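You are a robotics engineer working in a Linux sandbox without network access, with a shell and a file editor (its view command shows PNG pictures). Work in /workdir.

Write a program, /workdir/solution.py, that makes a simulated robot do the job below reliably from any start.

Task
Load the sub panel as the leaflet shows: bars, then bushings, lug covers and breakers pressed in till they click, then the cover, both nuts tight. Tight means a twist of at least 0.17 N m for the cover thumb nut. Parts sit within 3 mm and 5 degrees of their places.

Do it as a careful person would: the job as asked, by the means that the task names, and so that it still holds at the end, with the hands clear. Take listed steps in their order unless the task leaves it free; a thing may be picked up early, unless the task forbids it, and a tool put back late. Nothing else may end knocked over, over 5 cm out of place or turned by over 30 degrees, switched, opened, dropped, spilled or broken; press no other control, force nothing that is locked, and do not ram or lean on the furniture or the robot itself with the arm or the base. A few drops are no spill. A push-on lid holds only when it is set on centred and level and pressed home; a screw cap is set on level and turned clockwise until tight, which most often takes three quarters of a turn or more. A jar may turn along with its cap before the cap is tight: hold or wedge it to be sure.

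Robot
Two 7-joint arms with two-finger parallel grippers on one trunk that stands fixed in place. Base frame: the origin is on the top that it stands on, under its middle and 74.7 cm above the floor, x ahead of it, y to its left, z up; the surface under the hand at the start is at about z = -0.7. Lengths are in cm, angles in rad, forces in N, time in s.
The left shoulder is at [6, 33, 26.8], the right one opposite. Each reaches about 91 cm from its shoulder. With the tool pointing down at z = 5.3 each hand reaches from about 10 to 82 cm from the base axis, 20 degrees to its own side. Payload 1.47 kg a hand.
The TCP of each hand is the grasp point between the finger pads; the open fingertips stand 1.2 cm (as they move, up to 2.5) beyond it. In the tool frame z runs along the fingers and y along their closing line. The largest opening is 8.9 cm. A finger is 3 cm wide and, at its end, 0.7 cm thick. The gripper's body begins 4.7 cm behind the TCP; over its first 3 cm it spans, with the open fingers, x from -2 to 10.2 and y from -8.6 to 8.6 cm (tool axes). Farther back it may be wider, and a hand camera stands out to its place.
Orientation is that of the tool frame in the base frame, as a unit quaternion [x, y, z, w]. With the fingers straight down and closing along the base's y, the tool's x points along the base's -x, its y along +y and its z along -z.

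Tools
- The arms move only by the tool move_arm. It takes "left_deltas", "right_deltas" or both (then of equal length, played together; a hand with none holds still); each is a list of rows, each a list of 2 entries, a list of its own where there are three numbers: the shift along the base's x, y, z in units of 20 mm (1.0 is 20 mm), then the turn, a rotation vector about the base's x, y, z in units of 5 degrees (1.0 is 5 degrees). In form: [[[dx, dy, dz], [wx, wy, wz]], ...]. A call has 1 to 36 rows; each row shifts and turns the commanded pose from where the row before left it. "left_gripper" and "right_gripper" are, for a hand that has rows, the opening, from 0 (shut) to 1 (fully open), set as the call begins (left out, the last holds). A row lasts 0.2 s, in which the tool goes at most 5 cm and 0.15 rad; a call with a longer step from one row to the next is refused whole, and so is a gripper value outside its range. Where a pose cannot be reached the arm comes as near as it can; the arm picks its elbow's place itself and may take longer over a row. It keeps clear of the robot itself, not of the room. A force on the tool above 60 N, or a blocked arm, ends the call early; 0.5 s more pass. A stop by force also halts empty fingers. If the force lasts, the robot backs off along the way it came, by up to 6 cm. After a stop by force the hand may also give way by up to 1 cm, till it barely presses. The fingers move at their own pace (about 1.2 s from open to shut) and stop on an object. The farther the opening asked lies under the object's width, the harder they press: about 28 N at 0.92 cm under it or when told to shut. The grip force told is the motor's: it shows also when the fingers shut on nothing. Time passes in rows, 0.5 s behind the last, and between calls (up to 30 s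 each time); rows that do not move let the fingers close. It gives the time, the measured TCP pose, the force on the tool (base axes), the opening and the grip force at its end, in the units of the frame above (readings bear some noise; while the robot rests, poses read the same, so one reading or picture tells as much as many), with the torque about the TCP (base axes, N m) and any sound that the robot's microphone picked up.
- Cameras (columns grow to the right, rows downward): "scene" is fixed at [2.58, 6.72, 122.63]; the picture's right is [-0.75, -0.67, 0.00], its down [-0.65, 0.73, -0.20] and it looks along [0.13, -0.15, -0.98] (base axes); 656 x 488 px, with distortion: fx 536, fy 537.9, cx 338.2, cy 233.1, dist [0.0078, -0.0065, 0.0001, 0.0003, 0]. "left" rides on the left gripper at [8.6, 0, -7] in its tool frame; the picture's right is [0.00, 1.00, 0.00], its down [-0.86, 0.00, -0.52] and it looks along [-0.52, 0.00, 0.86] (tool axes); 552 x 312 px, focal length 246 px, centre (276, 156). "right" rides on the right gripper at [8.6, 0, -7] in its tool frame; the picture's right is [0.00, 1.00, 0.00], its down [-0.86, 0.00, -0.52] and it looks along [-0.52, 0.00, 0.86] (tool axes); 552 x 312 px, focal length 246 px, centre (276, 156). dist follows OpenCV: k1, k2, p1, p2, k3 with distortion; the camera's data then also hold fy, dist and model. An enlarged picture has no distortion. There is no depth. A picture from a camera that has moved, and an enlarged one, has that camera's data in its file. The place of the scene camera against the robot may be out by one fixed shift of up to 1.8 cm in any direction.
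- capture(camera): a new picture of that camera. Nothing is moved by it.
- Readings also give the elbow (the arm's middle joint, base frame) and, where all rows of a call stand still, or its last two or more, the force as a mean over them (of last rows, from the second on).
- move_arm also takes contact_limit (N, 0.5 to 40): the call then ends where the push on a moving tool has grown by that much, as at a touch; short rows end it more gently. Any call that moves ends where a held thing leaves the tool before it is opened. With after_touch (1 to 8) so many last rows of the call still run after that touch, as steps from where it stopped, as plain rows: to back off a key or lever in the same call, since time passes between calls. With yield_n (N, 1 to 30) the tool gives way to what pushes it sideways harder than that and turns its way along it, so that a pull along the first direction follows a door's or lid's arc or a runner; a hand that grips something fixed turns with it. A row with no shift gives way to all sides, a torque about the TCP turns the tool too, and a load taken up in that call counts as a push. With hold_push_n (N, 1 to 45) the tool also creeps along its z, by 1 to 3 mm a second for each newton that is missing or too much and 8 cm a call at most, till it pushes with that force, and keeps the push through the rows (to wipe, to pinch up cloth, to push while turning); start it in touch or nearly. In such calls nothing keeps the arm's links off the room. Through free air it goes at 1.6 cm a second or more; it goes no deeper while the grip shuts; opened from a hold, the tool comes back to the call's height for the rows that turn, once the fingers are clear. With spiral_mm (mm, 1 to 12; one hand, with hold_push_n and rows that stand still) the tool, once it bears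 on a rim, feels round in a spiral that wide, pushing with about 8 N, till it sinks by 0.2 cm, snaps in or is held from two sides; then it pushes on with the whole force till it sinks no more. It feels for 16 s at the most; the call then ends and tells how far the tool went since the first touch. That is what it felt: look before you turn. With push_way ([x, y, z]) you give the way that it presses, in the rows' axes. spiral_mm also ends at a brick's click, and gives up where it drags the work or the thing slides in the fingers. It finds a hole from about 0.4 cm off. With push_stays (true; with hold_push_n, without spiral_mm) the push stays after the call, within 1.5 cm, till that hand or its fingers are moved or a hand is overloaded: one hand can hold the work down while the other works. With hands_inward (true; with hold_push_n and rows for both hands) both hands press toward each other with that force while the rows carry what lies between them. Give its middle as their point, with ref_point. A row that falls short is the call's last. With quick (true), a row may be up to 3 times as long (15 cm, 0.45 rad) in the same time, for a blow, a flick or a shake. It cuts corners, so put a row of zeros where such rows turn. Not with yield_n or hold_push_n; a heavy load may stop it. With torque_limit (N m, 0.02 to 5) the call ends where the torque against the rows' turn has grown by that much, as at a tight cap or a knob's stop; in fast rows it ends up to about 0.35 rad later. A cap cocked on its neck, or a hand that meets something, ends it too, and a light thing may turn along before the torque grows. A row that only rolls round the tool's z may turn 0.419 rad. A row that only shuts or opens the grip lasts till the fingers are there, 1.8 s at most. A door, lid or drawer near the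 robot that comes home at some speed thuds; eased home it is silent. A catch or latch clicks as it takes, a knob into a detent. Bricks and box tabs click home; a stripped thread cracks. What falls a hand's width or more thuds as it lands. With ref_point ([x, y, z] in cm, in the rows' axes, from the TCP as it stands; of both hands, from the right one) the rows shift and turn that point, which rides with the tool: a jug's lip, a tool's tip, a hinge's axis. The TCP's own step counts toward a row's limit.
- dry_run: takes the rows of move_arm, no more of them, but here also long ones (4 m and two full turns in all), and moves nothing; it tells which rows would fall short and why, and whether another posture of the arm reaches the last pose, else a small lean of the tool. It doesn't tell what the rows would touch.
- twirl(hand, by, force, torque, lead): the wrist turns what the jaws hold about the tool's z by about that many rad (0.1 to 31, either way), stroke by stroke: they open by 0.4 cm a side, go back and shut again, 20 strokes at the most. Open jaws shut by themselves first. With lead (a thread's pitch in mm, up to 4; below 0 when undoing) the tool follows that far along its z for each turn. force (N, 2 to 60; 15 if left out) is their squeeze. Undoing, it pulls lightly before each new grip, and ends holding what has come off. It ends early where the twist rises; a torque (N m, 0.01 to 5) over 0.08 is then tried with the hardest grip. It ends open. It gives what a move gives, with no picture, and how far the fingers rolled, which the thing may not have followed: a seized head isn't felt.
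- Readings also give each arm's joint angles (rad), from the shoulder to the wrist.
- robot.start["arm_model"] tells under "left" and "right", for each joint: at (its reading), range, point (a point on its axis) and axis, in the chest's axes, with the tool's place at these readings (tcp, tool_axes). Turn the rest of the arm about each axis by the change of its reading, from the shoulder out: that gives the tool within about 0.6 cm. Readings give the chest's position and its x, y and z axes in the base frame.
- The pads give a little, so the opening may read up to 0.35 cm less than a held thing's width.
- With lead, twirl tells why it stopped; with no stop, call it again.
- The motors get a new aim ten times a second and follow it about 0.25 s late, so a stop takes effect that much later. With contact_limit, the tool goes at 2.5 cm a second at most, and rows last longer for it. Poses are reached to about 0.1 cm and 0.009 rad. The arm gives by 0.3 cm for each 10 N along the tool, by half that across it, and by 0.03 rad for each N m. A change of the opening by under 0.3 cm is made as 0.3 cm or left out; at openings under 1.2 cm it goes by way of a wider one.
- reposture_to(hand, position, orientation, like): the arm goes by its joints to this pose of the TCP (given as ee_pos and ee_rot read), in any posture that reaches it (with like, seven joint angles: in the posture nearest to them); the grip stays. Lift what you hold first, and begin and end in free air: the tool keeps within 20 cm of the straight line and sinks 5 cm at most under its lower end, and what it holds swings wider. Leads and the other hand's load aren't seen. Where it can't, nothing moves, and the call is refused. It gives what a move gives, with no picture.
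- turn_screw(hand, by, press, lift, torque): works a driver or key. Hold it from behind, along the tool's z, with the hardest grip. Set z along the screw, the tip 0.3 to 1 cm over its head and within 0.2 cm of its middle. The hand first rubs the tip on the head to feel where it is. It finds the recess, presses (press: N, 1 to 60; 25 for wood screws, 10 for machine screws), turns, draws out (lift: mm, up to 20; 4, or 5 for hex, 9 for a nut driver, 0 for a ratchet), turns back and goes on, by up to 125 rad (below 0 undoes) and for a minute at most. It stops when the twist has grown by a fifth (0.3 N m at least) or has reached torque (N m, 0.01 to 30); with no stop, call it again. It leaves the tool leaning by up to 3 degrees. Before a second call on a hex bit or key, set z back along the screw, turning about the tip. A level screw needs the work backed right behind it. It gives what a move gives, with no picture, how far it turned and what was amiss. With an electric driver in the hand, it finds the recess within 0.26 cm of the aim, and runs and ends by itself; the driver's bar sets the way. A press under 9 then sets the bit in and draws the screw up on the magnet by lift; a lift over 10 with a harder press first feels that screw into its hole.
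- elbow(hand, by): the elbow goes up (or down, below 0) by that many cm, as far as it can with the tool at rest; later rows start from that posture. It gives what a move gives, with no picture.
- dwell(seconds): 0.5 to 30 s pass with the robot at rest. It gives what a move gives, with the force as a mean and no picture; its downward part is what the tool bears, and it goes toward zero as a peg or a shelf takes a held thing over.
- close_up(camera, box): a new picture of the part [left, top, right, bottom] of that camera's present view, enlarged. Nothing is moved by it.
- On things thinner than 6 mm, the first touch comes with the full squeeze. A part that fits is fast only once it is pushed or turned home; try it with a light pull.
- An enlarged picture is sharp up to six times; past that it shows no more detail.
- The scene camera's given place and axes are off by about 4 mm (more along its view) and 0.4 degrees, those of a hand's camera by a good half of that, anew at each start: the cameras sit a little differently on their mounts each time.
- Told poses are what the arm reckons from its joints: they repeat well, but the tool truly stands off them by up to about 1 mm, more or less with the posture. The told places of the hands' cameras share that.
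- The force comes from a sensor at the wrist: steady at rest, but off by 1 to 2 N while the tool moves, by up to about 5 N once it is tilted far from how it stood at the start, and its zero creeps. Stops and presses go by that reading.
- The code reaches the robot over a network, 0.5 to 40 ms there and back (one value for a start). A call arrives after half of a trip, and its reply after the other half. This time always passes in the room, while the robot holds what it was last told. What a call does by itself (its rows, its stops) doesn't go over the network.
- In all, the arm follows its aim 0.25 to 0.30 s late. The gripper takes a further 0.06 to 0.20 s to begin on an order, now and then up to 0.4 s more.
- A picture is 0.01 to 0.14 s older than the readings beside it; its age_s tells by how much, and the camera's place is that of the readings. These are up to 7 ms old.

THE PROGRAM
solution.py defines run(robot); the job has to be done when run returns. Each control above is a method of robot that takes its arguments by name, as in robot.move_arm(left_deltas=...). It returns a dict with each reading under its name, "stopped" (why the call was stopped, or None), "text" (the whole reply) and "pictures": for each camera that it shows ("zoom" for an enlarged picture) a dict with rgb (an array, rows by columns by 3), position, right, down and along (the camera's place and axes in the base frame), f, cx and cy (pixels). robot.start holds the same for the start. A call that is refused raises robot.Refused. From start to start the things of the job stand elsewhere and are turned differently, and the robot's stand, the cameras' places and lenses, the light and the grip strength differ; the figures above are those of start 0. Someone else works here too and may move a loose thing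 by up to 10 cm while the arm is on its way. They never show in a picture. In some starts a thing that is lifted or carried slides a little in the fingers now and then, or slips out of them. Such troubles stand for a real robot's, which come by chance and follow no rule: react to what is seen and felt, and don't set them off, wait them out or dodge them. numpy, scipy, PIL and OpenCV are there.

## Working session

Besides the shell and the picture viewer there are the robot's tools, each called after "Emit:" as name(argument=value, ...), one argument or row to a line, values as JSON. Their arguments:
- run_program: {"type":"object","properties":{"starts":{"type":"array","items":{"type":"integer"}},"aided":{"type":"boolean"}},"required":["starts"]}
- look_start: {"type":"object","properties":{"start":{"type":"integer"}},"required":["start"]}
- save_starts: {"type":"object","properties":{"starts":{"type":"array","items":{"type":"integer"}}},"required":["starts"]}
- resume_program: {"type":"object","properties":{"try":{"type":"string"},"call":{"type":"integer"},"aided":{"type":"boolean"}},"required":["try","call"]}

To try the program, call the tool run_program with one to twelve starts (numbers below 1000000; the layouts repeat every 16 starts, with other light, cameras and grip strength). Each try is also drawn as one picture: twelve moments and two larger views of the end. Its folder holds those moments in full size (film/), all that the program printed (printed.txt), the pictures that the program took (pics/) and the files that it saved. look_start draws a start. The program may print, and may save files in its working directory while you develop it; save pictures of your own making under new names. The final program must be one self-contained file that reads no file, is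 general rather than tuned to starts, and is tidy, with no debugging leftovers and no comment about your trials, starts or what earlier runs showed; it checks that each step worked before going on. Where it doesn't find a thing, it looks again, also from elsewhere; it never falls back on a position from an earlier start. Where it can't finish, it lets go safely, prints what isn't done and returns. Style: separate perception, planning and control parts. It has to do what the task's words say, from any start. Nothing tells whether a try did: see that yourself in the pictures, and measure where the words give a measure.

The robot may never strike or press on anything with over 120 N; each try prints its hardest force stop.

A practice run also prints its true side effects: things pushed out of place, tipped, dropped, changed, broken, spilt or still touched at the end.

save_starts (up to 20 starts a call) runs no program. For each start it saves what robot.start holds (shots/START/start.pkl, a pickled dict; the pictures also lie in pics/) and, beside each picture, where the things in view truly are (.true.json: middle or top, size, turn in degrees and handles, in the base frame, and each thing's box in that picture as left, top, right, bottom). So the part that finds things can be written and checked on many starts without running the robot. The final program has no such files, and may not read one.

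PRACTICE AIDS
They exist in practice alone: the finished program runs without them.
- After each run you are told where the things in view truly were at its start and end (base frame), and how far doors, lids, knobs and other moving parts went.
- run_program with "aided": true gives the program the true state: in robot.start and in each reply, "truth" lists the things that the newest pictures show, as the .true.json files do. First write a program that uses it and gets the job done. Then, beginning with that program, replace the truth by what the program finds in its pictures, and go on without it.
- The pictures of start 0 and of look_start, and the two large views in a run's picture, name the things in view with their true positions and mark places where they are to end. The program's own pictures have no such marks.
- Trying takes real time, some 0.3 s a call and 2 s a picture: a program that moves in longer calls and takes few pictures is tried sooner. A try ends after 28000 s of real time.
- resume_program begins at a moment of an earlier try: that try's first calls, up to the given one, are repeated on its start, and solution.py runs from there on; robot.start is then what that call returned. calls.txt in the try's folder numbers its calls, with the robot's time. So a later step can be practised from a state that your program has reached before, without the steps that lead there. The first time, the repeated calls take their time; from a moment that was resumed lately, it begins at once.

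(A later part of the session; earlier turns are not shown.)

```bash
cd /workdir && sed -n 135,265p src/c2_table.py; cat dev/sh.py dev/lg.py
```

```text
def paint_match(kind, pose, views, blockers):
    """From 0 to 1, how well the part's colours show where they should."""
    matches = []
    for k, paint in enumerate(kind.paints):
        solid, rest = kind.shape[k].at(pose), kind.shape[np.arange(len(kind.shape.poses)) != k]
        inset = min(0.2, 0.9 * solid.halves.min())
        points = solid.grown(-inset).skin(max(0.3, solid.halves.max() / 4))
        if k == 0:
            points = points[points[:, 2] > points[:, 2].max() - 0.2] + (0, 0, inset)
        shown = [(v, points[v.sees(points, blockers + rest.at(pose))]) for v in views]
        scores = [v.likeness(seen, paint) for v, seen in shown if len(seen)]
        matches.append(np.concatenate(scores).mean() if scores else 0.3)
    return float(np.mean(matches))


def leeway_of(kind, pose):
    """How far a fit may move a lying part; only one that lies flat is sure to stay level."""
    if kind is COVER or np.abs(pose[2, :3]).max() < 0.9995:
        return np.array([1, 1, 0.5, 0.1, 0.1, 0.3])
    return np.array([1, 1, 0.1, 0, 0, 0.3])


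def merits(kind, poses, views, blockers):
    """How far the edges speak for each of some rival poses; each view may be a little off."""
    def evidence(pose, view):
        if len(views) > 1 and view.scale(pose[:3, 3]) > 16:
            pose, _ = fit(kind.shape, pose, [view], (0.05, 0.05, 0.05, 0, 0, 0), blockers, 0.3)
        return edge_evidence(kind.shape, pose[None], [view], blockers, 0.03, 0.2)[0] - 0.2

    found = [np.concatenate([evidence(pose, view) for view in views] + [[0]]) for pose in poses]
    return np.array([e.sum() for e in found]) / max(map(len, found))


def judge(kind, pose, views, blockers, trust=0.0, doubt=0.0):
    """Fit a lying part near a pose, and tell which of its lookalike poses it is in.

    Trust speaks for the given one, doubt against any that is unusual. Gives the pose,
    and from 0 to 1 how well its edges and its colours show.
    """
    leeway = leeway_of(kind, pose)
    pose, _ = fit(kind.shape, pose, views, leeway, blockers, 0.6)
    poses, edges = zip(*[fit(kind.shape, twin, views, leeway, blockers, 0.25)
                         for twin in kind.lookalikes(pose)])
    colours = [paint_match(kind, p, views, blockers) for p in poses]
    favours = [doubt * kind.is_usual(p) + trust * (p is poses[0]) for p in poses]
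    best = np.argmax(merits(kind, poses, views, blockers) + colours + favours)
    return poses[best], edges[best], colours[best]


def sightings(chart, kinds, known):
    """Likely poses for parts of these kinds, which are all of one size: (score, kind, pose)."""
    found = []
    for attitude in kinds[0].rests:
        lying = kinds[0].lying(attitude)
        body = kinds[0].shape[0].at(lying)
        height = body.skin(0.5)[:, 2].max()
        if body.rounds[0] and abs(attitude[2, 2]) < 0.5:
            height *= 0.7
        for outline, spot in chart.matches(kinds[0].shape.at(lying), height, known, len(kinds) + 6):
            if outline < 0.35:
                break
            pose = spot @ lying
            views, blockers = showing(chart.views, pose[:3, 3], 7), known.near(pose[:3, 3], 12)
            for kind in dict.fromkeys(kinds):
                if max(paint_match(kind, p, views[:4], blockers) for p in kind.lookalikes(pose)[:2]) > 0.2:
                    fitted, edges, colours = judge(kind, pose, views, blockers, doubt=0.3)
                    if edges > 0.3 and colours > 0.3:
                        found.append((outline + edges + colours + 0.3 * kind.is_usual(fitted),
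                                      kind, fitted))
    return sorted(found, key=lambda f: -f[0])


def find_parts(chart, kinds, known):
    """Poses on the table for as many of the listed kinds as show: a list of (kind, pose)."""
    placed = []
    for size in sorted({kind.size for kind in kinds}, reverse=True):
        wanted = [kind for kind in kinds if kind.size == size]
        for score, kind, pose in sightings(chart, wanted, known):
            body = kind.shape[0].at(pose).grown(-0.4).skin(1.0)
            if kind in wanted and score > 1.9 and known.distance(body).min() > -0.1:
                wanted.remove(kind)
                placed.append((kind, pose))
                known = known + kind.shape.at(pose)
    return placed


def recognise(kind, pose, view, blockers):
    """The kind and pose of the part that should lie close to a pose."""
    guess = search(kind.shape, pose, [view], (1.5, 1.5, 0, 0, 0, 2 / length(kind.corners).max()),
                   blockers, 0.2, 0.3)
    trust = 0.05 if pose[2, 2] > 0.9 else 0.2
    stayed, strayed = (judge(kind, p, [view], blockers, trust) for p in (pose, guess))
    seen, edges, _ = strayed if sum(strayed[1:]) > sum(stayed[1:]) + 0.1 else stayed
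    colours = {rival: paint_match(rival, seen, [view], blockers) - 0.2 * (rival is not kind)
               for rival in KINDS if rival.size == kind.size}
    if edges < 0.4 or edges + max(colours.values()) < 0.65:
        raise Lost(f"the {kind.name} is not where it was")
    if seen[2, :3] @ pose[2, :3] < 0.5:
        raise Lost(f"the {kind.name} seems to lie on another face")
    return max(colours, key=colours.get), kind.nearest_spin(seen, pose)


def pinpoint(kind, pose, views, blockers):
    """The exact pose of a lying part; it takes more than one view to tell its height."""
    leeway = np.append((1, 1, len(views) > 1), leeway_of(kind, pose)[3:] / 3)
    return kind.nearest_spin(fit(kind.shape, pose, views, leeway, blockers, 0.25, 0.2)[0], pose)


def shows_at(kind, pose, view, blockers):
    """Whether the view shows a part at that pose."""
    seen, support = fit(kind.shape, pose, [view], (0.1, 0.1, 0.02, 0, 0, 0), blockers, 0.25, 0.2)
    return support > 0.3 and length(gap(pose, seen)) < 0.25


def find_in_hand(kind, pose, view, blockers):
    """The pose of a held part, which may have slid and turned between the pads, and its support.

    One view tells little of depth and pitch, so the fits are kept close to their guesses.
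    """
    slew = 0.03 * (kind.folds in (1, 2))
    droop = 0.3 if kind is COVER else slew
    pivot = view.tool @ shift(z=1.2)
    shape = kind.shape.at(inverse(pivot) @ pose)
    guesses = [search(shape, pivot, [view], (x, y, z, droop, pitch, slew), blockers, 0.08, 0.2, view.tool)
               for x, y, z, pitch in ((0, 0, 0, 0), (0.1, 0.1, 1.0, 0), (0.8, 0.1, 1.0, 0.3))]
    fits = [fit(shape, guess, [view], (0.008, 0.008, 0.008, slew, 0.003 * (kind is COVER), slew), blockers,
                0.15, 0.15, view.tool) for guess in guesses]
    seen, support = fits[np.argmax(np.subtract([support for _, support in fits], (0, 0.12, 0.2)))]
    return seen @ inverse(pivot) @ pose, support


from lib import *
V=shots(sys.argv[1]); D=load(glob.glob(f'/workdir/runs/{sys.argv[1]}*/shots.pkl')[0]); ims=[]
for i in map(int,sys.argv[2:]):
    items=[(PANEL if n=='panel' else K[n].shape,T) for n,T in D[i].get('fits',[])]
    im=overlay(V[i],items,union(s.at(T) for s,T in items if s is not PANEL).grown(-0.03),1,0.2); cv2.putText(im,str(i),(4,14),0,0.5,(255,255,0),1); ims.append(im)
while len(ims)%min(3,len(ims)): ims.append(ims[0]*0)
c=min(3,len(ims)); cv2.imwrite('/workdir/pics/a.png',np.vstack([np.hstack(ims[k:k+c]) for k in range(0,len(ims),c)])[...,::-1])
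import sys,re,glob
t=open(glob.glob(f'/workdir/runs/{sys.argv[1]}*/log.txt')[0]).read(); h=sys.argv[2]; a,b=int(sys.argv[3]),int(sys.argv[4])
for blk in re.split(r'\n(?=\d+ [a-z_]+ \{)',t):
    n=int(blk.split()[0])
    if a<=n<=b:
        g=lambda k:(re.search(h+'_'+k+r': (.*)',blk) or [0,''])[1].replace(' ','')
        head=blk.split('\n')[0]; head=re.sub(r"'(position|like|orientation|box)': \[.*?\],? ?",'',head).replace("'",'')
        print(head[:60],g('ee_pos'),'F',g('wrist_force'),'T',g('wrist_torque'),g('opening'),g('grip_force'),*[l[:90] for l in blk.split('\n') if 'heard' in l or l.startswith('stopped')])
```

```bash
cd /workdir && sed -n 5,27p src/c1_vision.py; sed -n 104,140p src/c1_vision.py; python3 dev/sh.py 053_start53 114 136 137; python3 dev/lg.py 053_start53 right 428 436; python3 dev/lg.py 053_start45 right 648 657
```

```text
class Lens:
    """What is learnt of one camera: how it sits on its hand, and how it shows colours."""

    def __init__(self):
        self.fix = np.eye(4)
        self.table, self.grey = np.array([-0.15, -0.25]), np.zeros(2)

    @property
    def contrast(self):
        return length(self.table - self.grey)

    def learn_colours(self, views):
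        """Most of what shows over the work area is either green table or grey."""
        area = np.stack(np.meshgrid(np.arange(15, 60), np.arange(-50, 50), 0), -1).reshape(-1, 3)
        colours = np.concatenate([v.colours(area[v.sees(area)]) for v in views
                                  if v.lens is self and v.sees(area).any()])
        tints = tint(colours[(colours.max(1) > 40) & (colours.max(1) < 240)])
        is_table = tints.sum(1) < np.percentile(tints.sum(1), 60)
        for _ in range(5):
            self.table, self.grey = (np.median(tints[k], axis=0) for k in (is_table, ~is_table))
            is_table = length(tints - self.table) < length(tints - self.grey)



    @cached_property
    def bare_colour(self):
        """The colour of the bare table here, or None if too little of it shows."""
        colours = self.smooth[::3, ::3].reshape(-1, 3)
        bare = length(tint(colours) - self.lens.table) < 0.3 * self.lens.contrast
        return np.median(colours[bare], axis=0) if bare.mean() > 0.03 else None

    @cached_property
    def clutter(self):
        """0 where the picture shows bare table, 1 where it shows anything else."""
        if self.bare_colour is None:
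            return np.ones(self.rgb.shape[:2], np.float32)
        off = length(tint(self.smooth) - tint(self.bare_colour)) / self.lens.contrast
        dark = 1 - 2 * self.smooth[..., 1] / self.bare_colour[1]
        robot = self.covered(self.fingers + MAST + COLUMNS)
        return np.maximum.reduce([2.5 * off - 0.6, 3 * dark - 0.7, robot]).clip(0, 1).astype("f4")

    def likeness(self, points, paint):
        """From 0 to 1, how much each point looks like the paint."""
        hue, saturation, lightness = PAINTS[paint]
        colours = self.colours(points)
        balanced = np.float32(colours / np.exp(np.insert(self.lens.grey, 1, 0)))
        hues, saturations, _ = cv2.cvtColor(balanced[None], cv2.COLOR_RGB2HSV)[0].T
        chroma = saturations * np.exp(1j * np.radians(hues - hue))
        off = np.hypot((chroma.real - saturation) / (0.11 + 0.12 * saturation), chroma.imag / 0.11)
        if self.bare_colour is not None:
            light = np.log((colours.max(1) + 1) / self.bare_colour[1])
            off = np.hypot(off, (np.maximum(light, -0.8) - lightness) / 0.5)
        return np.exp(-off ** 2 / 2) * sample(self.clutter, self.project(points)[None])[0]


def tint(rgb):
    """Red and blue against green, on a scale that brightness does not change."""
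    logs = np.log(rgb + 6.0)
    return logs[..., ::2] - logs[..., 1:2]

428 close_up {camera: right, }  F  T   
429 move_arm {} [35.13,-9.35,10.55] F [0.3,1.3,0.8] T [-0.19,-0.02,0.1] 8.65 0.0
430 move_arm {contact_limit: 6.0} [35.09,-9.37,6.12] F [0.4,1.5,0.5] T [-0.2,0.0,0.12] 8.65 0.0
431 close_up {camera: right, }  F  T   
432 move_arm {} [35.08,-9.3,6.11] F [0.0,1.4,0.4] T [-0.16,-0.03,0.07] 8.65 0.1
433 move_arm {contact_limit: 6.0} [35.07,-9.23,4.96] F [0.0,2.2,2.0] T [-0.23,0.05,0.06] 8.65 0.1 stopped in row 5 (right hand): the force on the tool changed by as much as was asked; the 
434 move_arm {right_gripper: 0.9740990990990991} [35.07,-9.24,4.96] F [-0.1,2.4,2.3] T [-0.21,0.04,0.03] 8.6 0.2
435 move_arm {} [35.09,-9.33,10.66] F [0.4,1.3,0.6] T [-0.18,0.0,0.11] 8.65 0.1
436 reposture_to {hand: left, } [35.1,-9.31,10.65] F [0.3,1.4,0.7] T [-0.2,-0.02,0.12] 8.65 0.1
648 move_arm {contact_limit: 8.0} [37.69,-70.2,5.73] F [0.5,0.0,0.0] T [-0.03,0.07,-0.01] 5.44 0.0
649 move_arm {contact_limit: 8.0} [37.66,-70.21,5.83] F [0.4,0.1,0.0] T [-0.03,0.06,-0.01] 5.44 0.1
650 move_arm {contact_limit: 8.0} [37.73,-70.26,5.72] F [0.5,0.0,-0.2] T [0.0,0.08,-0.02] 5.44 0.1
651 move_arm {right_gripper: 0.35585585585585583} [37.73,-70.27,5.72] F [0.4,-0.2,0.0] T [0.02,0.1,-0.02] 4.39 28.1
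652 close_up {camera: right, }  F  T   
653 move_arm {contact_limit: 16.0} [37.73,-70.26,7.72] F [0.5,0.2,-1.4] T [-0.04,0.09,-0.02] 4.39 27.9
654 move_arm {} [37.65,-70.32,14.89] F [0.5,0.1,-0.3] T [-0.03,0.08,-0.01] 3.13 0.0 stopped in row 4 (right hand): the held thing left the tool; the commanded pose is now the stopped RAISED the part slipped out of the fingers
655 reposture_to {hand: left, } [37.65,-70.29,14.86] F [0.6,0.1,-0.6] T [-0.03,0.08,-0.02] 3.13 0.1 stopped (right hand): the held thing left the tool; the commanded pose is now the measured stopped RAISED the part slipped out of the fingers
656 reposture_to {hand: left, } [37.65,-70.3,14.87] F [0.5,0.0,-0.3] T [-0.02,0.08,-0.01] 3.13 0.0
657 reposture_to {hand: right, } [-4.85,-83.39,31.21] F [0.4,0.2,-0.2] T [-0.04,0.07,-0.02] 3.13 0.0
```

View /workdir/pics/a.png

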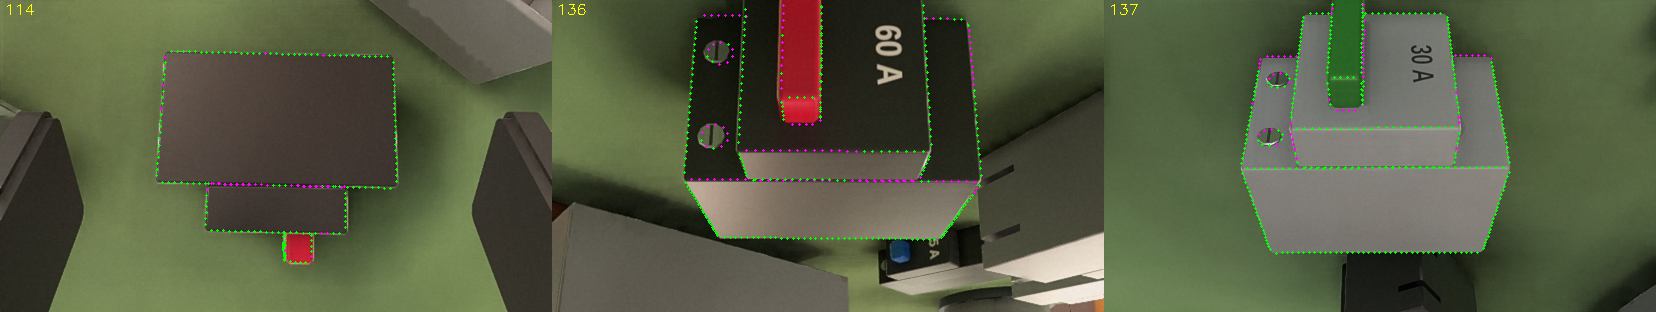

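```bash
cd /workdir && grep -n -B3 -A9 '^\*\*' runs/053_start47/trace.txt | cut -c1-230 | head -20; python3 dev/lg.py 053_start47 left 0 2000 | grep -v "as much as was asked" | grep -i "stopped" | cut -c1-250 | head; echo;  grep -n -B3 -A22 'get to the cover' runs/053_start41/trace.txt | cut -c1-230
```

```text
90-  seen [0.06 0.06 0.07] [-0 0 -0] s204  [-0.05 -0.03 -0.11]0.96 [-0.01 0.00 -0.02]0.94 [-0.03 0.04 0.00]0.98
91-thumb nut left SEAT from [40.0 46.0 0.4] up1.0 w2.6 tilt0 cost7 c1130 t1810
92-  seen [0.09 0.03 0.02] [0 0 -0] s208  [0.01 -0.01 0.05]0.97 [-0.01 0.02 -0.05]0.98 [-0.02 -0.04 -0.00]0.98
93:** Looking again: the part slipped out of the fingers. c1149 s212
94-  search [41.5 33.0 17.7]
95-  review [42 33] c1181 t1848 gone [] new ['thumb nut[41.7 37.8 0.3]up1.0'] missing [] strays 7
96-  spot [42 38 0] [2] c1197 s228+4 t1869 [41.7 37.8 0.3] tilt0 sup0.85 [('thumb nut', 0)]
97-thumb nut left SEAT from [41.7 37.8 0.3] up1.0 w2.6 tilt0 cost11 c1197 t1870
98-  seen [0.01 -0.03 0.08] [0 -0 0] s232  [0.01 0.02 -0.06]0.94 [-0.01 0.02 -0.05]0.92 [-0.07 0.01 0.00]0.96
99-  inhand [0.01 0.01 0.00] [-0.0 -0.0 -0.0] 0.93 s236 panel [0.11 0.04 -0.02] 0.66
100-    [-0.10,0.00>0.59] 0.50/0 0.40/0 0.28/0 0.16/0 -0.07/-0 | twirl:0.017/the twist at the wrist rose  twirl:0.017/the twist at the wrist rose  screwed True strokes 25 z0.02
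101-  shows True [0.11 0.03 0.00] 0.77 s238 [('[0.2 0.1 -0.0]', 0)]
102:** The panel is loaded and both nuts are tight. c1334 s239
103-end c1350 t2137 sim2038
269 move_arm {} [24.08,6.92,4.7] F [-0.3,0.0,0.8] T [0.01,-0.05,0.01] 2.81 27.7 stopped in row 3 (left hand): the force on the tool passed its limit at 93 N (the readings
271 move_arm {} [24.09,6.88,4.6] F [-0.2,0.3,1.5] T [-0.02,-0.01,0.02] 2.83 28.0 stopped in row 3 (left hand): the force on the tool passed its limit at 60 N (the readings
274 move_arm {} [24.15,6.88,4.51] F [-0.4,0.2,2.5] T [-0.06,-0.05,0.02] 2.81 28.2 stopped in row 3 (left hand): the force on the tool passed its limit at 60 N (the readings
315 reposture_to {hand: left, } [57.1,34.59,34.82] F [-0.2,-0.7,0.0] T [0.03,-0.01,0.1] 2.07 27.8 stopped RAISED reposture_to was refused: it found no way there; nothing moved
316 reposture_to {hand: left, } [57.1,34.59,34.82] F [-0.2,-0.7,0.0] T [0.03,-0.01,0.1] 2.07 27.8 stopped RAISED reposture_to was refused: it found no way there; nothing moved
319 reposture_to {hand: left, } [54.1,34.47,40.66] F [-0.7,-0.5,0.9] T [0.01,0.06,0.11] 2.07 27.8 stopped RAISED reposture_to was refused: it found no way there; nothing moved
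370 reposture_to {hand: left, } [41.81,36.07,12.24] F [-0.3,-0.3,0.0] T [0.04,-0.06,0.02] 2.07 28.4 stopped RAISED reposture_to was refused: it found no way there; nothing moved
372 reposture_to {hand: left, } [51.49,29.39,22.35] F [-0.6,-0.5,0.1] T [0.05,-0.05,0.07] 2.07 28.2 stopped RAISED reposture_to was refused: it found no way there; nothing moved
374 reposture_to {hand: left, } [53.04,30.53,26.44] F [-0.3,-0.4,0.0] T [0.02,-0.03,0.08] 2.07 28.1 stopped RAISED reposture_to was refused: it found no way there; nothing moved
377 reposture_to {hand: left, } [51.88,33.31,27.65] F [-0.3,-0.4,-0.2] T [0.01,-0.04,0.08] 2.07 28.2 stopped RAISED reposture_to was refused: it found no way there; nothing moved

99-  spot [31 41 2] [2] c1090 s264+4 t1682 [31.0 40.6 1.8] tilt6 sup0.97 [('nel cover', 5)]
100-cover left SEAT from [31.0 40.6 1.8] up1.0 w5.2 tilt10 cost19 c1090 t1683
101-  seen [0.15 0.04 0.06] [0 -0 0] s268  [-0.04 -0.02 -0.05]0.81
102:** Looking again: the fingers did not get to the cover. c1102 s270
103-  search [30.9 42.0 9.5]
104-  review [31 42] c1127 t1714 gone [] new ['cover[30.8 40.5 1.8]up1.0'] missing ['thumb nut'] strays 13
105-  spot [31 41 2] [2] c1142 s286+4 t1735 [30.9 40.5 1.7] tilt6 sup0.93 [('nel cover', 5)]
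106-cover left SEAT from [30.9 40.5 1.7] up1.0 w2.2 tilt6 cost22 c1142 t1736
107-  seen [0.06 0.03 0.08] [0 0 0] s290  [-0.00 0.01 -0.02]0.90 [-0.01 0.00 -0.03]0.80 [-0.03 0.18 0.00]0.63
108-  inhand [0.28 0.23 0.54] [-6.3 -0.2 3.4] 0.42 s294 panel [0.00 0.00 0.00] 0.00
109-  inhand [0.22 -0.03 0.20] [-0.2 0.6 1.6] 0.76 s296 panel [0.00 0.00 0.00] 0.00
110-    [-0.03,-0.02>-0.08] |
111-  shows True [0.11 0.00 -0.00] 0.91 s298 [('[0.1 0.1 0.0]', 0)]
112-thumb nut right SEAT from [42.2 1.2 0.5] up1.0 w2.6 tilt0 cost8 c1172 t1784
113-  seen [0.05 -0.03 0.13] [0 0 -0] s299  [-0.02 0.00 -0.10]0.81 [0.00 -0.01 -0.00]0.83 [0.01 0.01 0.00]0.93
114-  inhand [-0.00 0.00 -0.00] [-0.0 -0.0 -0.0] 0.97 s303 panel [0.14 -0.04 -0.10] 0.77
115-    [-0.01,0.02>0.68] 0.67/2 0.66/3 spiral[0.01,0.07>-0.29] | twirl:0.017/the twist at the wrist rose  twirl:0.017/the twist at the wrist rose  screwed True strokes 24 z0.04
116-  shows True [-0.04 -0.07 0.00] 0.87 s305 [('[-0.0 -0.1 -0.1]', 0)]
117-  review [32 0] c1375 t2080 gone [] new ['thumb nut[42.9 34.1 0.5]up1.0'] missing [] strays 15
118-  search [42.9 34.1 0.5]
119-  review [43 34] c1400 t2132 gone [] new [] missing [] strays 16
120-** Stopped, because no hand can get hold of the thumb nut. Not fitted: thumb nut. c1400 s362
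121-end c1416 t2189 sim1959
```

```bash
cd /workdir && sed -n 12,18p runs/053_start47/trace.txt | cut -c1-330; python3 dev/lg.py 053_start47 left 262 276 | cut -c1-130; sed -n 78,99p runs/053_start41/trace.txt | cut -c1-200
```

```text
bushing left SEAT from [36.4 44.5 0.7] up1.0 w2.9 tilt0 cost9 c174 t335
  seen [0.03 0.02 -0.09] [0 0 -0] s86  [0.01 0.01 -0.01]0.78 [0.01 -0.00 0.02]0.79 [0.00 0.03 0.00]0.81
  inhand [0.00 -0.01 0.01] [0.0 0.0 -0.0] 0.75 s90 panel [0.02 0.01 0.12] 0.72
    [-0.02,0.02>0.14] 0.13/3 0.13/3 0.13/5 0.13/5 | 0.13/5 0.12/12 0.12/17(6) 0.11/23(6) 0.09/30(8) 0.01/32(8)! 0.01/4(7) 0.01/0(6) 0.01/2 0.01/2 0.01/1
  shows True [-0.03 -0.00 -0.00] 0.75 s92 [('[0.1 -0.0 0.1]', 0)]
bushing left SEAT from [36.9 29.6 0.7] up1.0 w2.9 tilt10 cost16 c224 t401
  seen [0.06 0.01 -0.12] [-0 -0 -0] s93  [-0.01 0.02 -0.03]0.82 [0.03 0.02 0.03]0.80 [-0.09 0.13 0.00]0.83
262 move_arm {} [24.09,6.87,4.8] F [-1.4,1.0,6.1] T [0.0,-0.02,0.01] 2.83 27.7
263 move_arm {} [24.07,6.92,4.8] F [-0.1,-0.3,3.2] T [-0.03,0.01,0.02] 2.83 28.4
264 move_arm {} [24.12,6.87,4.84] F [-1.8,1.3,8.5] T [-0.01,0.02,0.02] 2.83 27.7
265 move_arm {} [24.12,6.86,4.84] F [-1.7,3.4,13.8] T [0.03,0.0,0.02] 2.83 27.6
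266 move_arm {} [24.12,6.87,4.83] F [-3.2,4.4,21.0] T [0.04,0.07,0.0] 2.83 27.6
267 move_arm {} [24.12,6.87,4.82] F [-4.9,5.4,28.6] T [0.01,0.11,0.0] 2.83 28.0
268 move_arm {} [24.12,6.87,4.81] F [-5.2,5.3,32.8] T [-0.03,0.15,0.0] 2.83 27.7
269 move_arm {} [24.08,6.92,4.7] F [-0.3,0.0,0.8] T [0.01,-0.05,0.01] 2.81 27.7 stopped in row 3 (left hand): the force on the too
270 move_arm {} [24.12,6.88,4.62] F [-7.5,0.6,12.3] T [-0.11,1.12,-0.2] 2.83 27.8
271 move_arm {} [24.09,6.88,4.6] F [-0.2,0.3,1.5] T [-0.02,-0.01,0.02] 2.83 28.0 stopped in row 3 (left hand): the force on the to
272 move_arm {} [24.11,6.85,4.6] F [-2.9,3.5,11.0] T [-0.05,0.23,-0.1] 2.83 28.5
273 move_arm {} [24.13,6.87,4.59] F [-1.0,0.5,8.2] T [-0.01,0.04,0.01] 2.81 27.6
274 move_arm {} [24.15,6.88,4.51] F [-0.4,0.2,2.5] T [-0.06,-0.05,0.02] 2.81 28.2 stopped in row 3 (left hand): the force on the t
275 move_arm {left_gripper: 0.37162162162162155} [24.14,6.9,4.51] F [-0.2,0.2,0.3] T [-0.02,-0.03,0.01] 3.29 0.1
276 move_arm {} [24.35,6.83,14.37] F [-0.2,0.1,0.5] T [-0.02,-0.04,0.02] 3.29 0.0
GFI breaker right to [32 -14]up1 from [28.8 -27.8 1.1] up0.0 w7.6 tilt60 cost21 c843 t1332
  seen [0.02 -0.06 -0.02] [-0 -0 0] s218  [-0.05 0.08 -0.04]0.82 [0.06 -0.04 -0.05]0.86 [-0.00 0.05 -0.00]0.97
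GFI breaker left SEAT from [32.0 -14.0 3.1] up1.0 w4.4 tilt0 cost7 c875 t1379
  seen [0.02 -0.01 -0.13] [0 0 0] s222  [0.01 0.04 -0.07]0.81 [0.01 -0.00 0.04]0.73 [-0.02 -0.01 -0.00]0.73
  inhand [0.01 0.04 0.00] [-0.4 -0.0 -0.7] 0.68 s226 panel [0.04 -0.02 0.01] 0.68
    [0.00,0.05>0.63] 0.47/0 0.34/0 0.20/-0 0.06/-0 0.04/1 0.03/4 0.03/4 0.02/6 | 0.02/5 0.01/12 -0.01/16(4) -0.11/22(8)! -0.10/3(6) -0.10/1(5) -0.10/1(4) -0.10/0 -0.10/1
  shows True [0.02 -0.07 0.01] 0.83 s228 [('[-0.1 0.0 0.0]', 0)]
15 A breaker right to [29 -14]up0 from [13.7 3.8 0.9] up-0.0 w7.6 tilt0 cost25 c928 t1464
  seen [-0.16 -0.02 -0.25] [0 -0 -0] s229  [0.01 0.00 0.03]0.84 [0.00 0.00 0.00]0.84 [0.00 0.00 0.00]0.00
15 A breaker right to [32 -14]up1 from [32.0 -14.0 1.0] up0.0 w7.6 tilt45 cost15 c960 t1518
  seen [0.02 -0.02 -0.19] [0 -0 -0] s233  [0.08 -0.03 0.07]0.84 [0.03 -0.01 0.03]0.77 [0.06 0.01 0.00]0.80
15 A breaker left SEAT from [32.0 -14.0 3.1] up1.0 w4.4 tilt0 cost7 c985 t1552
  seen [-0.13 0.05 -0.31] [-0 -0 1] s237  [-0.02 0.01 -0.09]0.56 [0.18 -0.02 0.20]0.56 [0.03 0.01 -0.00]0.66
  inhand [-0.01 0.05 0.00] [-0.6 -0.0 -0.4] 0.80 s241 panel [0.08 -0.05 0.03] 0.66
    [-0.07,-0.07>0.58] 0.42/-0 0.24/0 0.16/-0 0.02/0 -0.01/4 | -0.01/7 -0.02/11 -0.03/17(6) -0.05/20(5) -0.11/26(8)! -0.11/5(5) -0.11/1(4) -0.11/1(4) -0.11/0 -0.11/1
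  shows True [0.02 0.02 -0.00] 0.63 s243 [('[-0.1 0.1 0.0]', 0)]
cover left SEAT from [36.8 56.0 2.2] up1.0 w5.3 tilt10 cost12 c1034 t1626
  seen [0.05 -0.02 -0.03] [-0 0 0] s244  [0.01 -0.02 -0.01]0.79 [0.01 0.01 0.05]0.83 [0.01 0.01 -0.00]0.86
** Looking again: the part slipped out of the fingers. c1053 s248
  search [39.9 30.6 24.0]
  review [40 31] c1078 t1666 gone ['thumb nut'] new ['cover[31.0 40.7 1.8]up1.0'] missing ['thumb nut'] strays 11
  spot [31 41 2] [2] c1090 s264+4 t1682 [31.0 40.6 1.8] tilt6 sup0.97 [('nel cover', 5)]
```

View /workdir/runs/053_start41/film.png

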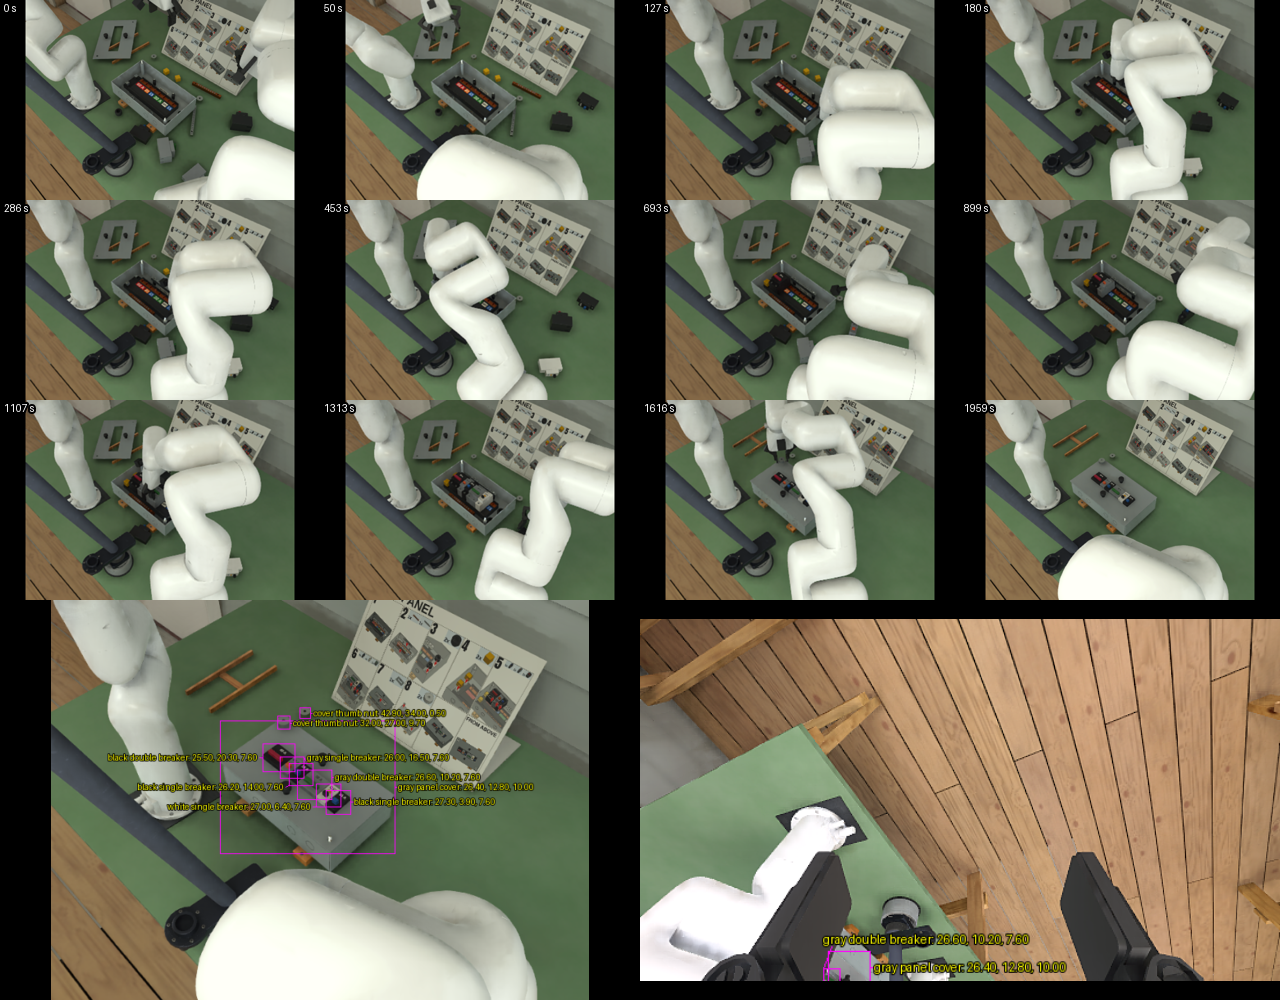

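```bash
cd /workdir && sed -n 19,22p runs/053_start47/trace.txt | cut -c1-630; grep -A16 '^269 ' runs/053_start47/log.txt | grep -i "stopped\|heard" | cut -c1-600; grep -h -A3 '^bushing\|^lug' runs/053_start*/trace.txt | grep '|' | sed 's/.*|//' | awk '{s=""; for(i=1;i<=NF;i++) if($i ~ /!|FINGER/) s=s" "$(i-1)" "$i; printf "%s;",s}'; echo; grep -h -A3 'breaker.*SEAT' runs/053_start*/trace.txt | grep '|' | sed 's/.*|//' | awk '{s=""; for(i=1;i<=NF;i++) if($i ~ /!|FINGER/) s=s" "$(i-1); printf "%s;",s}' | sed 's/-\?[0-9.]*\///g'; python3 dev/sh.py 053_start47 97 98 99
```

```text
  inhand [0.01 -0.02 0.00] [0.0 -0.0 0.0] 0.86 s97 panel [0.05 0.01 0.06] 0.61
    [-0.04,-0.01>0.53] 0.49/1 0.36/0 0.22/0 0.12/0 0.08/3 0.08/6 0.08/3 0.08/3 0.04/3 0.04/6 0.04/3 | 0.08/8 0.08/14 0.07/21(5) 0.06/28(7) 0.05/33(7) -0.06/1 -0.14/12(7) -0.16/1 -0.16/11(4) -0.17/8 -0.25/2 FINGERTIP 0.97/5 0.95/14(5) 0.94/18(6) 0.92/26(8) 0.91/29(7) 0.90/36(9) 0.88/40(9) 0.79/45(9)! 0.86/6(5) 0.85/5 0.85/3 0.86/-0 0.86/-0
  shows True [0.00 -0.04 -0.00] 0.86 s99 [('[0.1 0.0 0.1]', 0)]
lug cover left SEAT from [42.2 41.8 0.7] up1.0 w2.1 tilt10 cost14 c297 t491
 0.07/14(5) -0.06/17(7)!; 0.07/21(7) -0.03/24(7)!; 0.05/34(7) -0.60/24!; 0.01/34(8) -0.42/28!; 0.07/18(5) -0.14/15!; 0.13/19(5) -0.05/21(5)!; 0.04/12(4) -0.05/15(5)!; 0.01/14(5) -0.05/15(5)!; 0.09/8 0.01/12(5)!; 0.03/5 -0.07/8!; 0.04/12 -0.06/17(6)!; 0.04/20(5) -0.06/23(7)!; 0.09/14(5) -0.02/18(7)!; 0.07/18(6) 0.01/21(6)!; 0.09/37(7) -0.01/42(8)!; 0.02/29(8) -0.05/31(8)!; 0.07/13 -0.07/20(6)!; 0.10/2 FINGERTIP 0.87/26(6) 0.81/28(6)!; 0.14/32(8) 0.05/34(6)!; 0.04/13(4) -0.08/19(6)!; 0.15/18(4) 0.06/23(6)!; 0.10/12 0.01/18(5)!; 0.12/13(5) 0.01/14!; 0.04/14(5) -0.06/20(6)!; 0.09/30(8) 0.01/32(8)!; -0.25/2 FINGERTIP 0.88/40(9) 0.79/45(9)!; 0.10/8 -0.00/12!;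 0.02/6 -0.09/10!; -0.08/2(5) FINGERTIP 0.99/25(6) 0.89/30(7)!; -0.20/1 FINGERTIP 0.82/27(7) 0.75/32(8)!;; -0.09/11(4) -0.19/14(5)!;
 25(6); 26(6); 20(6);; 32(6); 19(4); 25(8); 35(7); 17(5); 34(6); 32(8); 16(4); 20(5); 29(7); 28(8); 30(7); 29(8); 24(6); 33(8); 26(8); 17(5); 22(7); 23(7); 19(5); 13; 26(6); 32(7); 29(7); 30(8); 35(5); 28(7); 31(7); 15(5); 9; 12; 20(5); 10; 19(6);
```

```bash
cd /workdir && grep -B4 -A8 'no clear way\|does not click' runs/053_start33/trace.txt | cut -c1-420 | head -34; grep -B2 -A4 'could not be lifted' runs/053_start43/trace.txt | cut -c1-220;  grep -B2 -A4 'another face' runs/053_start44/trace.txt | cut -c1-220
```

```text
  spot [7 4 1] [2] c483 s152+4 t776 [7.4 4.2 0.7] tilt90 sup0.86 [('lug cover', 90)]
lug cover right to [13 16]up0 from [7.4 4.2 0.7] up0.0 w2.1 tilt23 cost50 c483 t789
  seen [-0.06 -0.10 -0.13] [-0 -0 0] s156  [0.01 0.02 0.04]0.79 [0.04 0.09 0.11]0.92 [-0.01 -0.06 0.00]0.96
lug cover left to [48 4]up1 from [12.0 16.0 0.8] up0.0 w2.1 tilt60 cost34 c520 t850
** Trying again: no clear way for the arm. c526 s160
lug cover right to [12 16]up1 from [12.0 16.0 0.8] up0.0 w2.1 tilt37 cost35 c526 t878
  seen [-0.03 -0.09 0.07] [-0 0 -0] s160  [0.15 0.01 -0.12]0.94 [0.00 0.00 -0.00]0.95 [-0.03 -0.00 0.00]0.99
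lug cover right SEAT from [12.0 16.0 0.8] up1.0 w2.1 tilt10 cost15 c555 t929
  seen [0.03 0.07 0.00] [0 0 -0] s164  [-0.05 -0.01 -0.10]0.80 [-0.02 0.00 -0.03]0.81 [-0.02 0.00 -0.00]0.76
  inhand [-0.03 -0.00 -0.03] [0.0 -0.0 -0.0] 0.92 s168 panel [0.05 -0.04 0.05] 0.74
    [-0.03,-0.03>1.36] 1.36/3 1.36/3 spiral[-0.08,0.07>0.10] 0.10/3 0.10/3 | 0.10/7 0.09/10 0.09/17(6) 0.08/22(7) 0.08/25(7) 0.05/30(7) 0.01/34(8) -0.42/28! -0.42/6(9) -0.42/4(8) -0.42/3(7) -0.42/2(6) -0.41/2(4)
  shows True [-0.00 0.02 0.01] 0.86 s170 [('[0.0 0.0 0.0]', 0)]
60 A breaker right to [52 -44]up1 from [23.4 -36.1 2.3] up0.0 w7.6 tilt45 cost15 c602 t1005
--
  inhand [0.02 0.05 0.01] [-0.5 -0.0 -0.4] 0.76 s179 panel [0.07 -0.03 0.06] 0.72
    [-0.09,0.04>-0.07] | -0.09/5 -0.09/12 -0.10/16(5) -0.10/22(5) -0.11/25(6) -0.21/30(8)! -0.20/4(10) -0.20/5(5) -0.20/3(5) -0.20/-0(5) -0.20/4
  shows True [-0.04 -0.02 0.00] 0.78 s181 [('[0.1 -0.0 0.1]', 0)]
20 A breaker left to [12 14]up1 from [1.2 -16.0 1.0] up-0.0 w7.6 tilt45 cost18 c669 t1105
** Trying again: no clear way for the arm. c674 s182
20 A breaker right to [12 14]up1 from [1.2 -16.0 1.0] up-0.0 w7.6 tilt45 cost18 c674 t1130
  seen [0.08 0.05 0.11] [-0 0 0] s182  [0.04 0.01 -0.02]0.86 [-0.02 -0.01 -0.02]0.94 [0.01 -0.00 -0.00]0.94
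20 A breaker right SEAT from [12.0 14.0 3.1] up1.0 w4.4 tilt0 cost6 c708 t1187
  seen [-0.08 0.08 -0.20] [-0 0 0] s186  [0.00 -0.01 0.00]0.80 [0.01 -0.01 0.04]0.78 [-0.06 -0.05 -0.00]0.74
  inhand [0.01 0.01 0.01] [-0.2 0.0 0.1] 0.76 s190 panel [-0.01 -0.03 0.07] 0.78
    [-0.06,0.03>0.05] 0.04/4 0.04/4 0.04/4 0.04/4 | 0.04/4 0.03/10 0.02/17(4) 0.01/21(5) 0.00/26(6) -0.10/28(7)! -0.10/5(8) -0.10/2(7) -0.10/4 -0.10/0 -0.10/1
  shows True [0.01 0.02 -0.00] 0.80 s192 [('[0.0 0.0 0.1]', 0)]
15 A breaker right to [34 -46]up1 from [38.1 -51.9 1.0] up0.0 w7.6 tilt45 cost15 c753 t1249
--
30 A breaker right SEAT from [34.0 -48.0 3.1] up1.0 w4.4 tilt0 cost7 c867 t1432
  seen [0.02 -0.09 -0.15] [-0 0 0] s212  [-0.00 0.01 0.05]0.80 [-0.00 -0.01 -0.03]0.80 [-0.02 -0.08 0.00]0.85
  inhand [0.02 -0.09 0.01] [0.8 0.0 0.4] 0.83 s216 panel [0.02 -0.03 0.06] 0.86
    [0.01,-0.01>1.17] 1.11/1 1.00/2 1.00/2 0.78/-0 0.74/1 0.67/4 0.66/4 0.66/4 spiral[-0.56,-0.04>0.10] 0.11/3(6) 0.11/8 | 0.11/8 0.11/12 0.10/19(4) 0.10/24(6) 0.08/31(8) 0.07/34(8) 0.06/38(6) 0.05/42(5) 0.04/48(6) 0.03/49(4) 0.02/51(5) 0.11/14(12) 0.13/4(13) 0.13/3(10) 0.13/4(7) 0.13/0(7)
** Trying again: the 30 A breaker does not click in. c930 s218
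30 A breaker right SEAT from [34.0 -48.0 3.1] up1.0 w4.4 tilt0 cost7 c930 t1540
20 A breaker right to [40 -48]up1 from [37.6 -46.7 0.9] up0.0 w7.6 tilt30 cost16 c483 t807
  seen [-0.12 0.02 -0.27] [0 -0 -0] s129  [0.02 -0.00 0.02]0.49 [0.03 -0.01 0.03]0.37 [0.00 0.28 0.00]0.19
** Looking again: the 20 A breaker could not be lifted. c506 s133
  search [34.3 -46.6 10.0]
  review [34 -47] c533 t849 gone [] new ['20 A breaker[34.1 -55.0 0.8]up-0.0'] missing [] strays 7
  spot [34 -55 1] [2] c546 s149+4 t867 [34.0 -55.0 0.9] tilt90 sup0.76 [('e breaker', 90)]
20 A breaker right to [40 -48]up1 from [34.0 -55.0 0.9] up0.0 w7.6 tilt30 cost20 c546 t868
  shows True [-0.02 0.03 -0.01] 0.72 s99 [('[0.0 -0.0 0.1]', 0)]
lug cover left SEAT from [45.1 -1.2 0.4] up1.0 w2.1 tilt10 cost8 c280 t489
** Looking again: the lug cover seems to lie on another face. c291 s101
  search [45.1 -1.2 8.3]
  review [45 -1] c319 t523 gone [] new ['lug cover[45.2 -1.2 0.4]up1.0'] missing [] strays 4
  spot [45 -1 0] [2] c328 s117+4 t541 [45.2 -1.2 0.3] tilt0 sup0.54 [('lug cover', 0)]
lug cover left SEAT from [45.2 -1.2 0.3] up1.0 w2.1 tilt10 cost12 c328 t541
```

```bash
cd /workdir && cat runs/053_start42/trace.txt | cut -c1-250; ls runs/053_start42 | grep pkl | tr '\n' ' '; sed -n 104,200p src/d_motion.py; cat dev/ed.py
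```

```text
  review [32 0] c119 t270 gone [] new  missing ['ground bar'] strays 4
  search [31.4 27.1 -0.0]
  review [31 27] c151 t313 gone [] new [] missing ['ground bar'] strays 5
  search [2.5 44.4 -0.0]
  review [2 44] c169 t327 gone [] new [] missing ['ground bar'] strays 5
  search [0.9 -20.0 -0.0]
  review [1 -20] c211 t390 gone [] new [] missing ['ground bar'] strays 5
  search [56.0 33.0 -0.0]
  review [56 33] c245 t416 gone [] new [] missing ['ground bar'] strays 7
neutral bar right SEAT from [47.1 -25.0 0.1] up1.0 w1.1 tilt0 cost10 c245 t417
  seen [-0.03 -0.03 -0.12] [0 0 0] s136  [0.02 0.02 -0.01]0.95 [-0.00 -0.00 0.01]0.95 [-0.00 -0.04 0.00]0.94
  inhand [-0.00 0.09 -0.00] [-2.4 0.0 -0.0] 0.88 s140 panel [0.04 0.01 0.04] 0.71
    [-0.03,-0.02>-0.02] |
  shows True [0.02 -0.02 -0.00] 0.94 s142 [('[0.1 0.1 0.1]', 0)]
  review [32 0] c348 t513 gone [] new [] missing ['ground bar'] strays 6
  search [30.5 1.5 -0.7]
  review [31 2] c372 t529 gone [] new [] missing ['ground bar'] strays 17
  spot [19 -5 1] [2] c385 s199+4 t548 [22.4 -7.5 -0.8] tilt89 sup0.60 []
  search [22.4 -7.5 -0.8]
  review [22 -8] c415 t593 gone ['ground bar'] new [] missing ['ground bar'] strays 13
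  review [32 0] c480 t638 gone [] new [] missing ['ground bar'] strays 5
  search [30.5 1.5 -0.7]
  review [31 2] c504 t654 gone [] new [] missing ['ground bar'] strays 15
  spot [19 -5 1] [2] c517 s275+4 t674 [20.3 -6.1 -0.7] tilt89 sup0.17 []
  spot [28 -14 1] [2] c530 s279+4 t697 [28.2 -10.2 -0.2] tilt87 sup0.60 []
** Stopped, because no hand can get hold of the ground bar. Not fitted: ground bar, bushing, bushing, lug cover, lug cover, 60 A breaker, 20 A breaker, 15 A breaker, 30 A breaker, GFI breaker, 15 A breaker, cover, thumb nut, thumb nut. c530 s283
end c547 t739 sim595
ck_245.pkl rv_119.pkl rv_151.pkl rv_169.pkl rv_211.pkl rv_245.pkl rv_348.pkl rv_372.pkl rv_385.pkl rv_415.pkl rv_480.pkl rv_504.pkl rv_517.pkl rv_530.pkl shots.pkl         wanted = np.swapaxes(self.tool(seeds)[:, :3, :3], 1, 2) @ poses[owner, :3, :3]
        seeds[:, 6] = -self.side * np.arctan2(wanted[:, 1, 0] - wanted[:, 0, 1],
                                              wanted[:, 0, 0] + wanted[:, 1, 1])
        postures, good = self.follow(seeds, poses[owner], 14, frozen=[2])
        postures[:, ::2] = (postures[:, ::2] + np.pi) % (2 * np.pi) - np.pi
        good &= self.slack(postures) > 0.08
        return postures[good], owner[good]

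    def slack(self, postures):
        """How far the postures stay from the nearest joint stop."""
        return np.minimum(postures - self.limits[:, 0], self.limits[:, 1] - postures).min(-1)

    def balls(self, postures):
        frames = self.frames(postures)[:, self.links]
        return np.einsum("nkij,kj->nki", frames[..., :3, :3], self.centres) + frames[..., :3, 3]

    def self_clearance(self, balls):
        a, b = self.pairs
        balls = balls.astype(np.float32)
        return (length(balls[:, a] - balls[:, b]) - self.spacings).min(1)

    def awkwardness(self, postures):
        """Low for postures far from the stops, with the elbow up and the tool nimble."""
        frames = self.frames(postures)
        elbow = moved(frames[:, 3], self.points[3:4])[:, 0] - self.shoulder
        jacobian = self.jacobian(frames)
        nimble = np.sqrt(np.abs(np.linalg.eigvalsh(jacobian @ jacobian.transpose(0, 2, 1))[:, 0]))
        return (12 * np.maximum(0, 0.5 - self.slack(postures)) + 0.1 * (30 - elbow[:, 2])
                + 20 * np.maximum(0, 0.3 - nimble) + 0.3 * np.abs(postures[:, 2])
                + 0.2 * np.abs(postures[:, 4]))


class Space:
    """The room as one arm meets it: things to keep clear of, and the other arm."""

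    def __init__(self, chain, obstacles, other_balls, other_radii):
        self.chain, self.obstacles = chain, obstacles
        self.other_balls, self.other_radii = other_balls.astype(np.float32), other_radii

    def _from_other_arm(self, points, radii):
        flat = points.reshape(-1, 3).astype(np.float32)
        square = ((flat ** 2).sum(1)[:, None] + (self.other_balls ** 2).sum(1)
                  - 2 * flat @ self.other_balls.T)
        apart = (np.sqrt(np.maximum(square, 0)) - self.other_radii).min(1)
        return (apart.reshape(points.shape[:2]) - radii).min(1)

    def link_clearance(self, postures):
        """Room round the arm's links; the hand counts only against the robot itself."""
        chain = self.chain
        balls = chain.balls(postures)
        links = (chain.links >= 2) & (chain.links < 7)
        room = (self.obstacles.distance(balls[:, links], 12) - chain.radii[links]).min(1)
        return np.minimum.reduce([room, chain.self_clearance(balls) + 1.0,
                                  self._from_other_arm(balls, chain.radii + (chain.links < 7)) - 0.5])

    def clearance(self, postures, cargo):
        """Room round the whole arm; cargo holds points of hand and load, in the tool frame."""
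        points = moved(self.chain.tool(postures), cargo)
        own = self.chain.balls(postures)[:, self.chain.links <= 4]
        tips = points[:, ::7]
        apart = length(tips[:, :, None] - own[:, None]) - self.chain.radii[self.chain.links <= 4]
        return np.minimum.reduce([self.link_clearance(postures), apart.min((1, 2)),
                                  self.obstacles.distance(points, 4).min(1),
                                  self._from_other_arm(points, 0.0) - 1.5])

    def tracks(self, paths, near=None):
        """Ways to lead the tool along paths of poses (n, steps, 4, 4), the best first.

        Each is (cost, number of the path, postures along it).
        """
        postures, owner = self.chain.postures_for(paths[:, -1])
        if not len(owner):
            return []
        track = [postures]
        good = np.ones(len(owner), bool)
        for step in range(paths.shape[1] - 2, -1, -1):
            postures, reached = self.chain.follow(postures, paths[owner, step])
            good &= reached & (self.chain.slack(postures) > 0.08)
            track.insert(0, postures)
        track, owner = np.stack(track, 1)[good], owner[good]
        if not len(owner):
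            return []
        flat = track.reshape(-1, 7)
        room = self.link_clearance(flat).reshape(len(owner), -1).min(1)
        cost = (self.chain.awkwardness(flat).reshape(len(owner), -1).max(1)
                + 0.6 * np.maximum(0, 4.5 - room))
        if near is not None:
            cost += 0.3 * length(track[:, 0] - near)
        return [(cost[k], owner[k], track[k]) for k in np.argsort(cost) if room[k] > 1.0]

    def _stepping_stones(self, start, goal, cargo, margin, scatter):
        between = start + np.linspace(0, 1, 5)[:, None] * (goal - start)
        stones = []
        for height in (5, 12, 22):
            poses = shift(z=height) @ self.chain.tool(between)
            postures, reached = self.chain.follow(between, poses, 10)
            stones.append(postures[reached])
def sub(p,a,b):
    import glob
    p=p if '/' in p else glob.glob('/workdir/src/'+p+'*')[0]
    s=open(p).read(); assert s.count(a)==1,(p,a,s.count(a)); open(p,'w').write(s.replace(a,b))
def between(p,a,z,b):
    """replace from the start of a up to (not including) z"""
    import glob
    p=p if '/' in p else glob.glob('/workdir/src/'+p+'*')[0]
    s=open(p).read(); assert s.count(a)==1,(p,a,s.count(a)); i=s.index(a); j=s.index(z,i+1) if z else len(s); open(p,'w').write(s[:i]+b+s[j:])
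```

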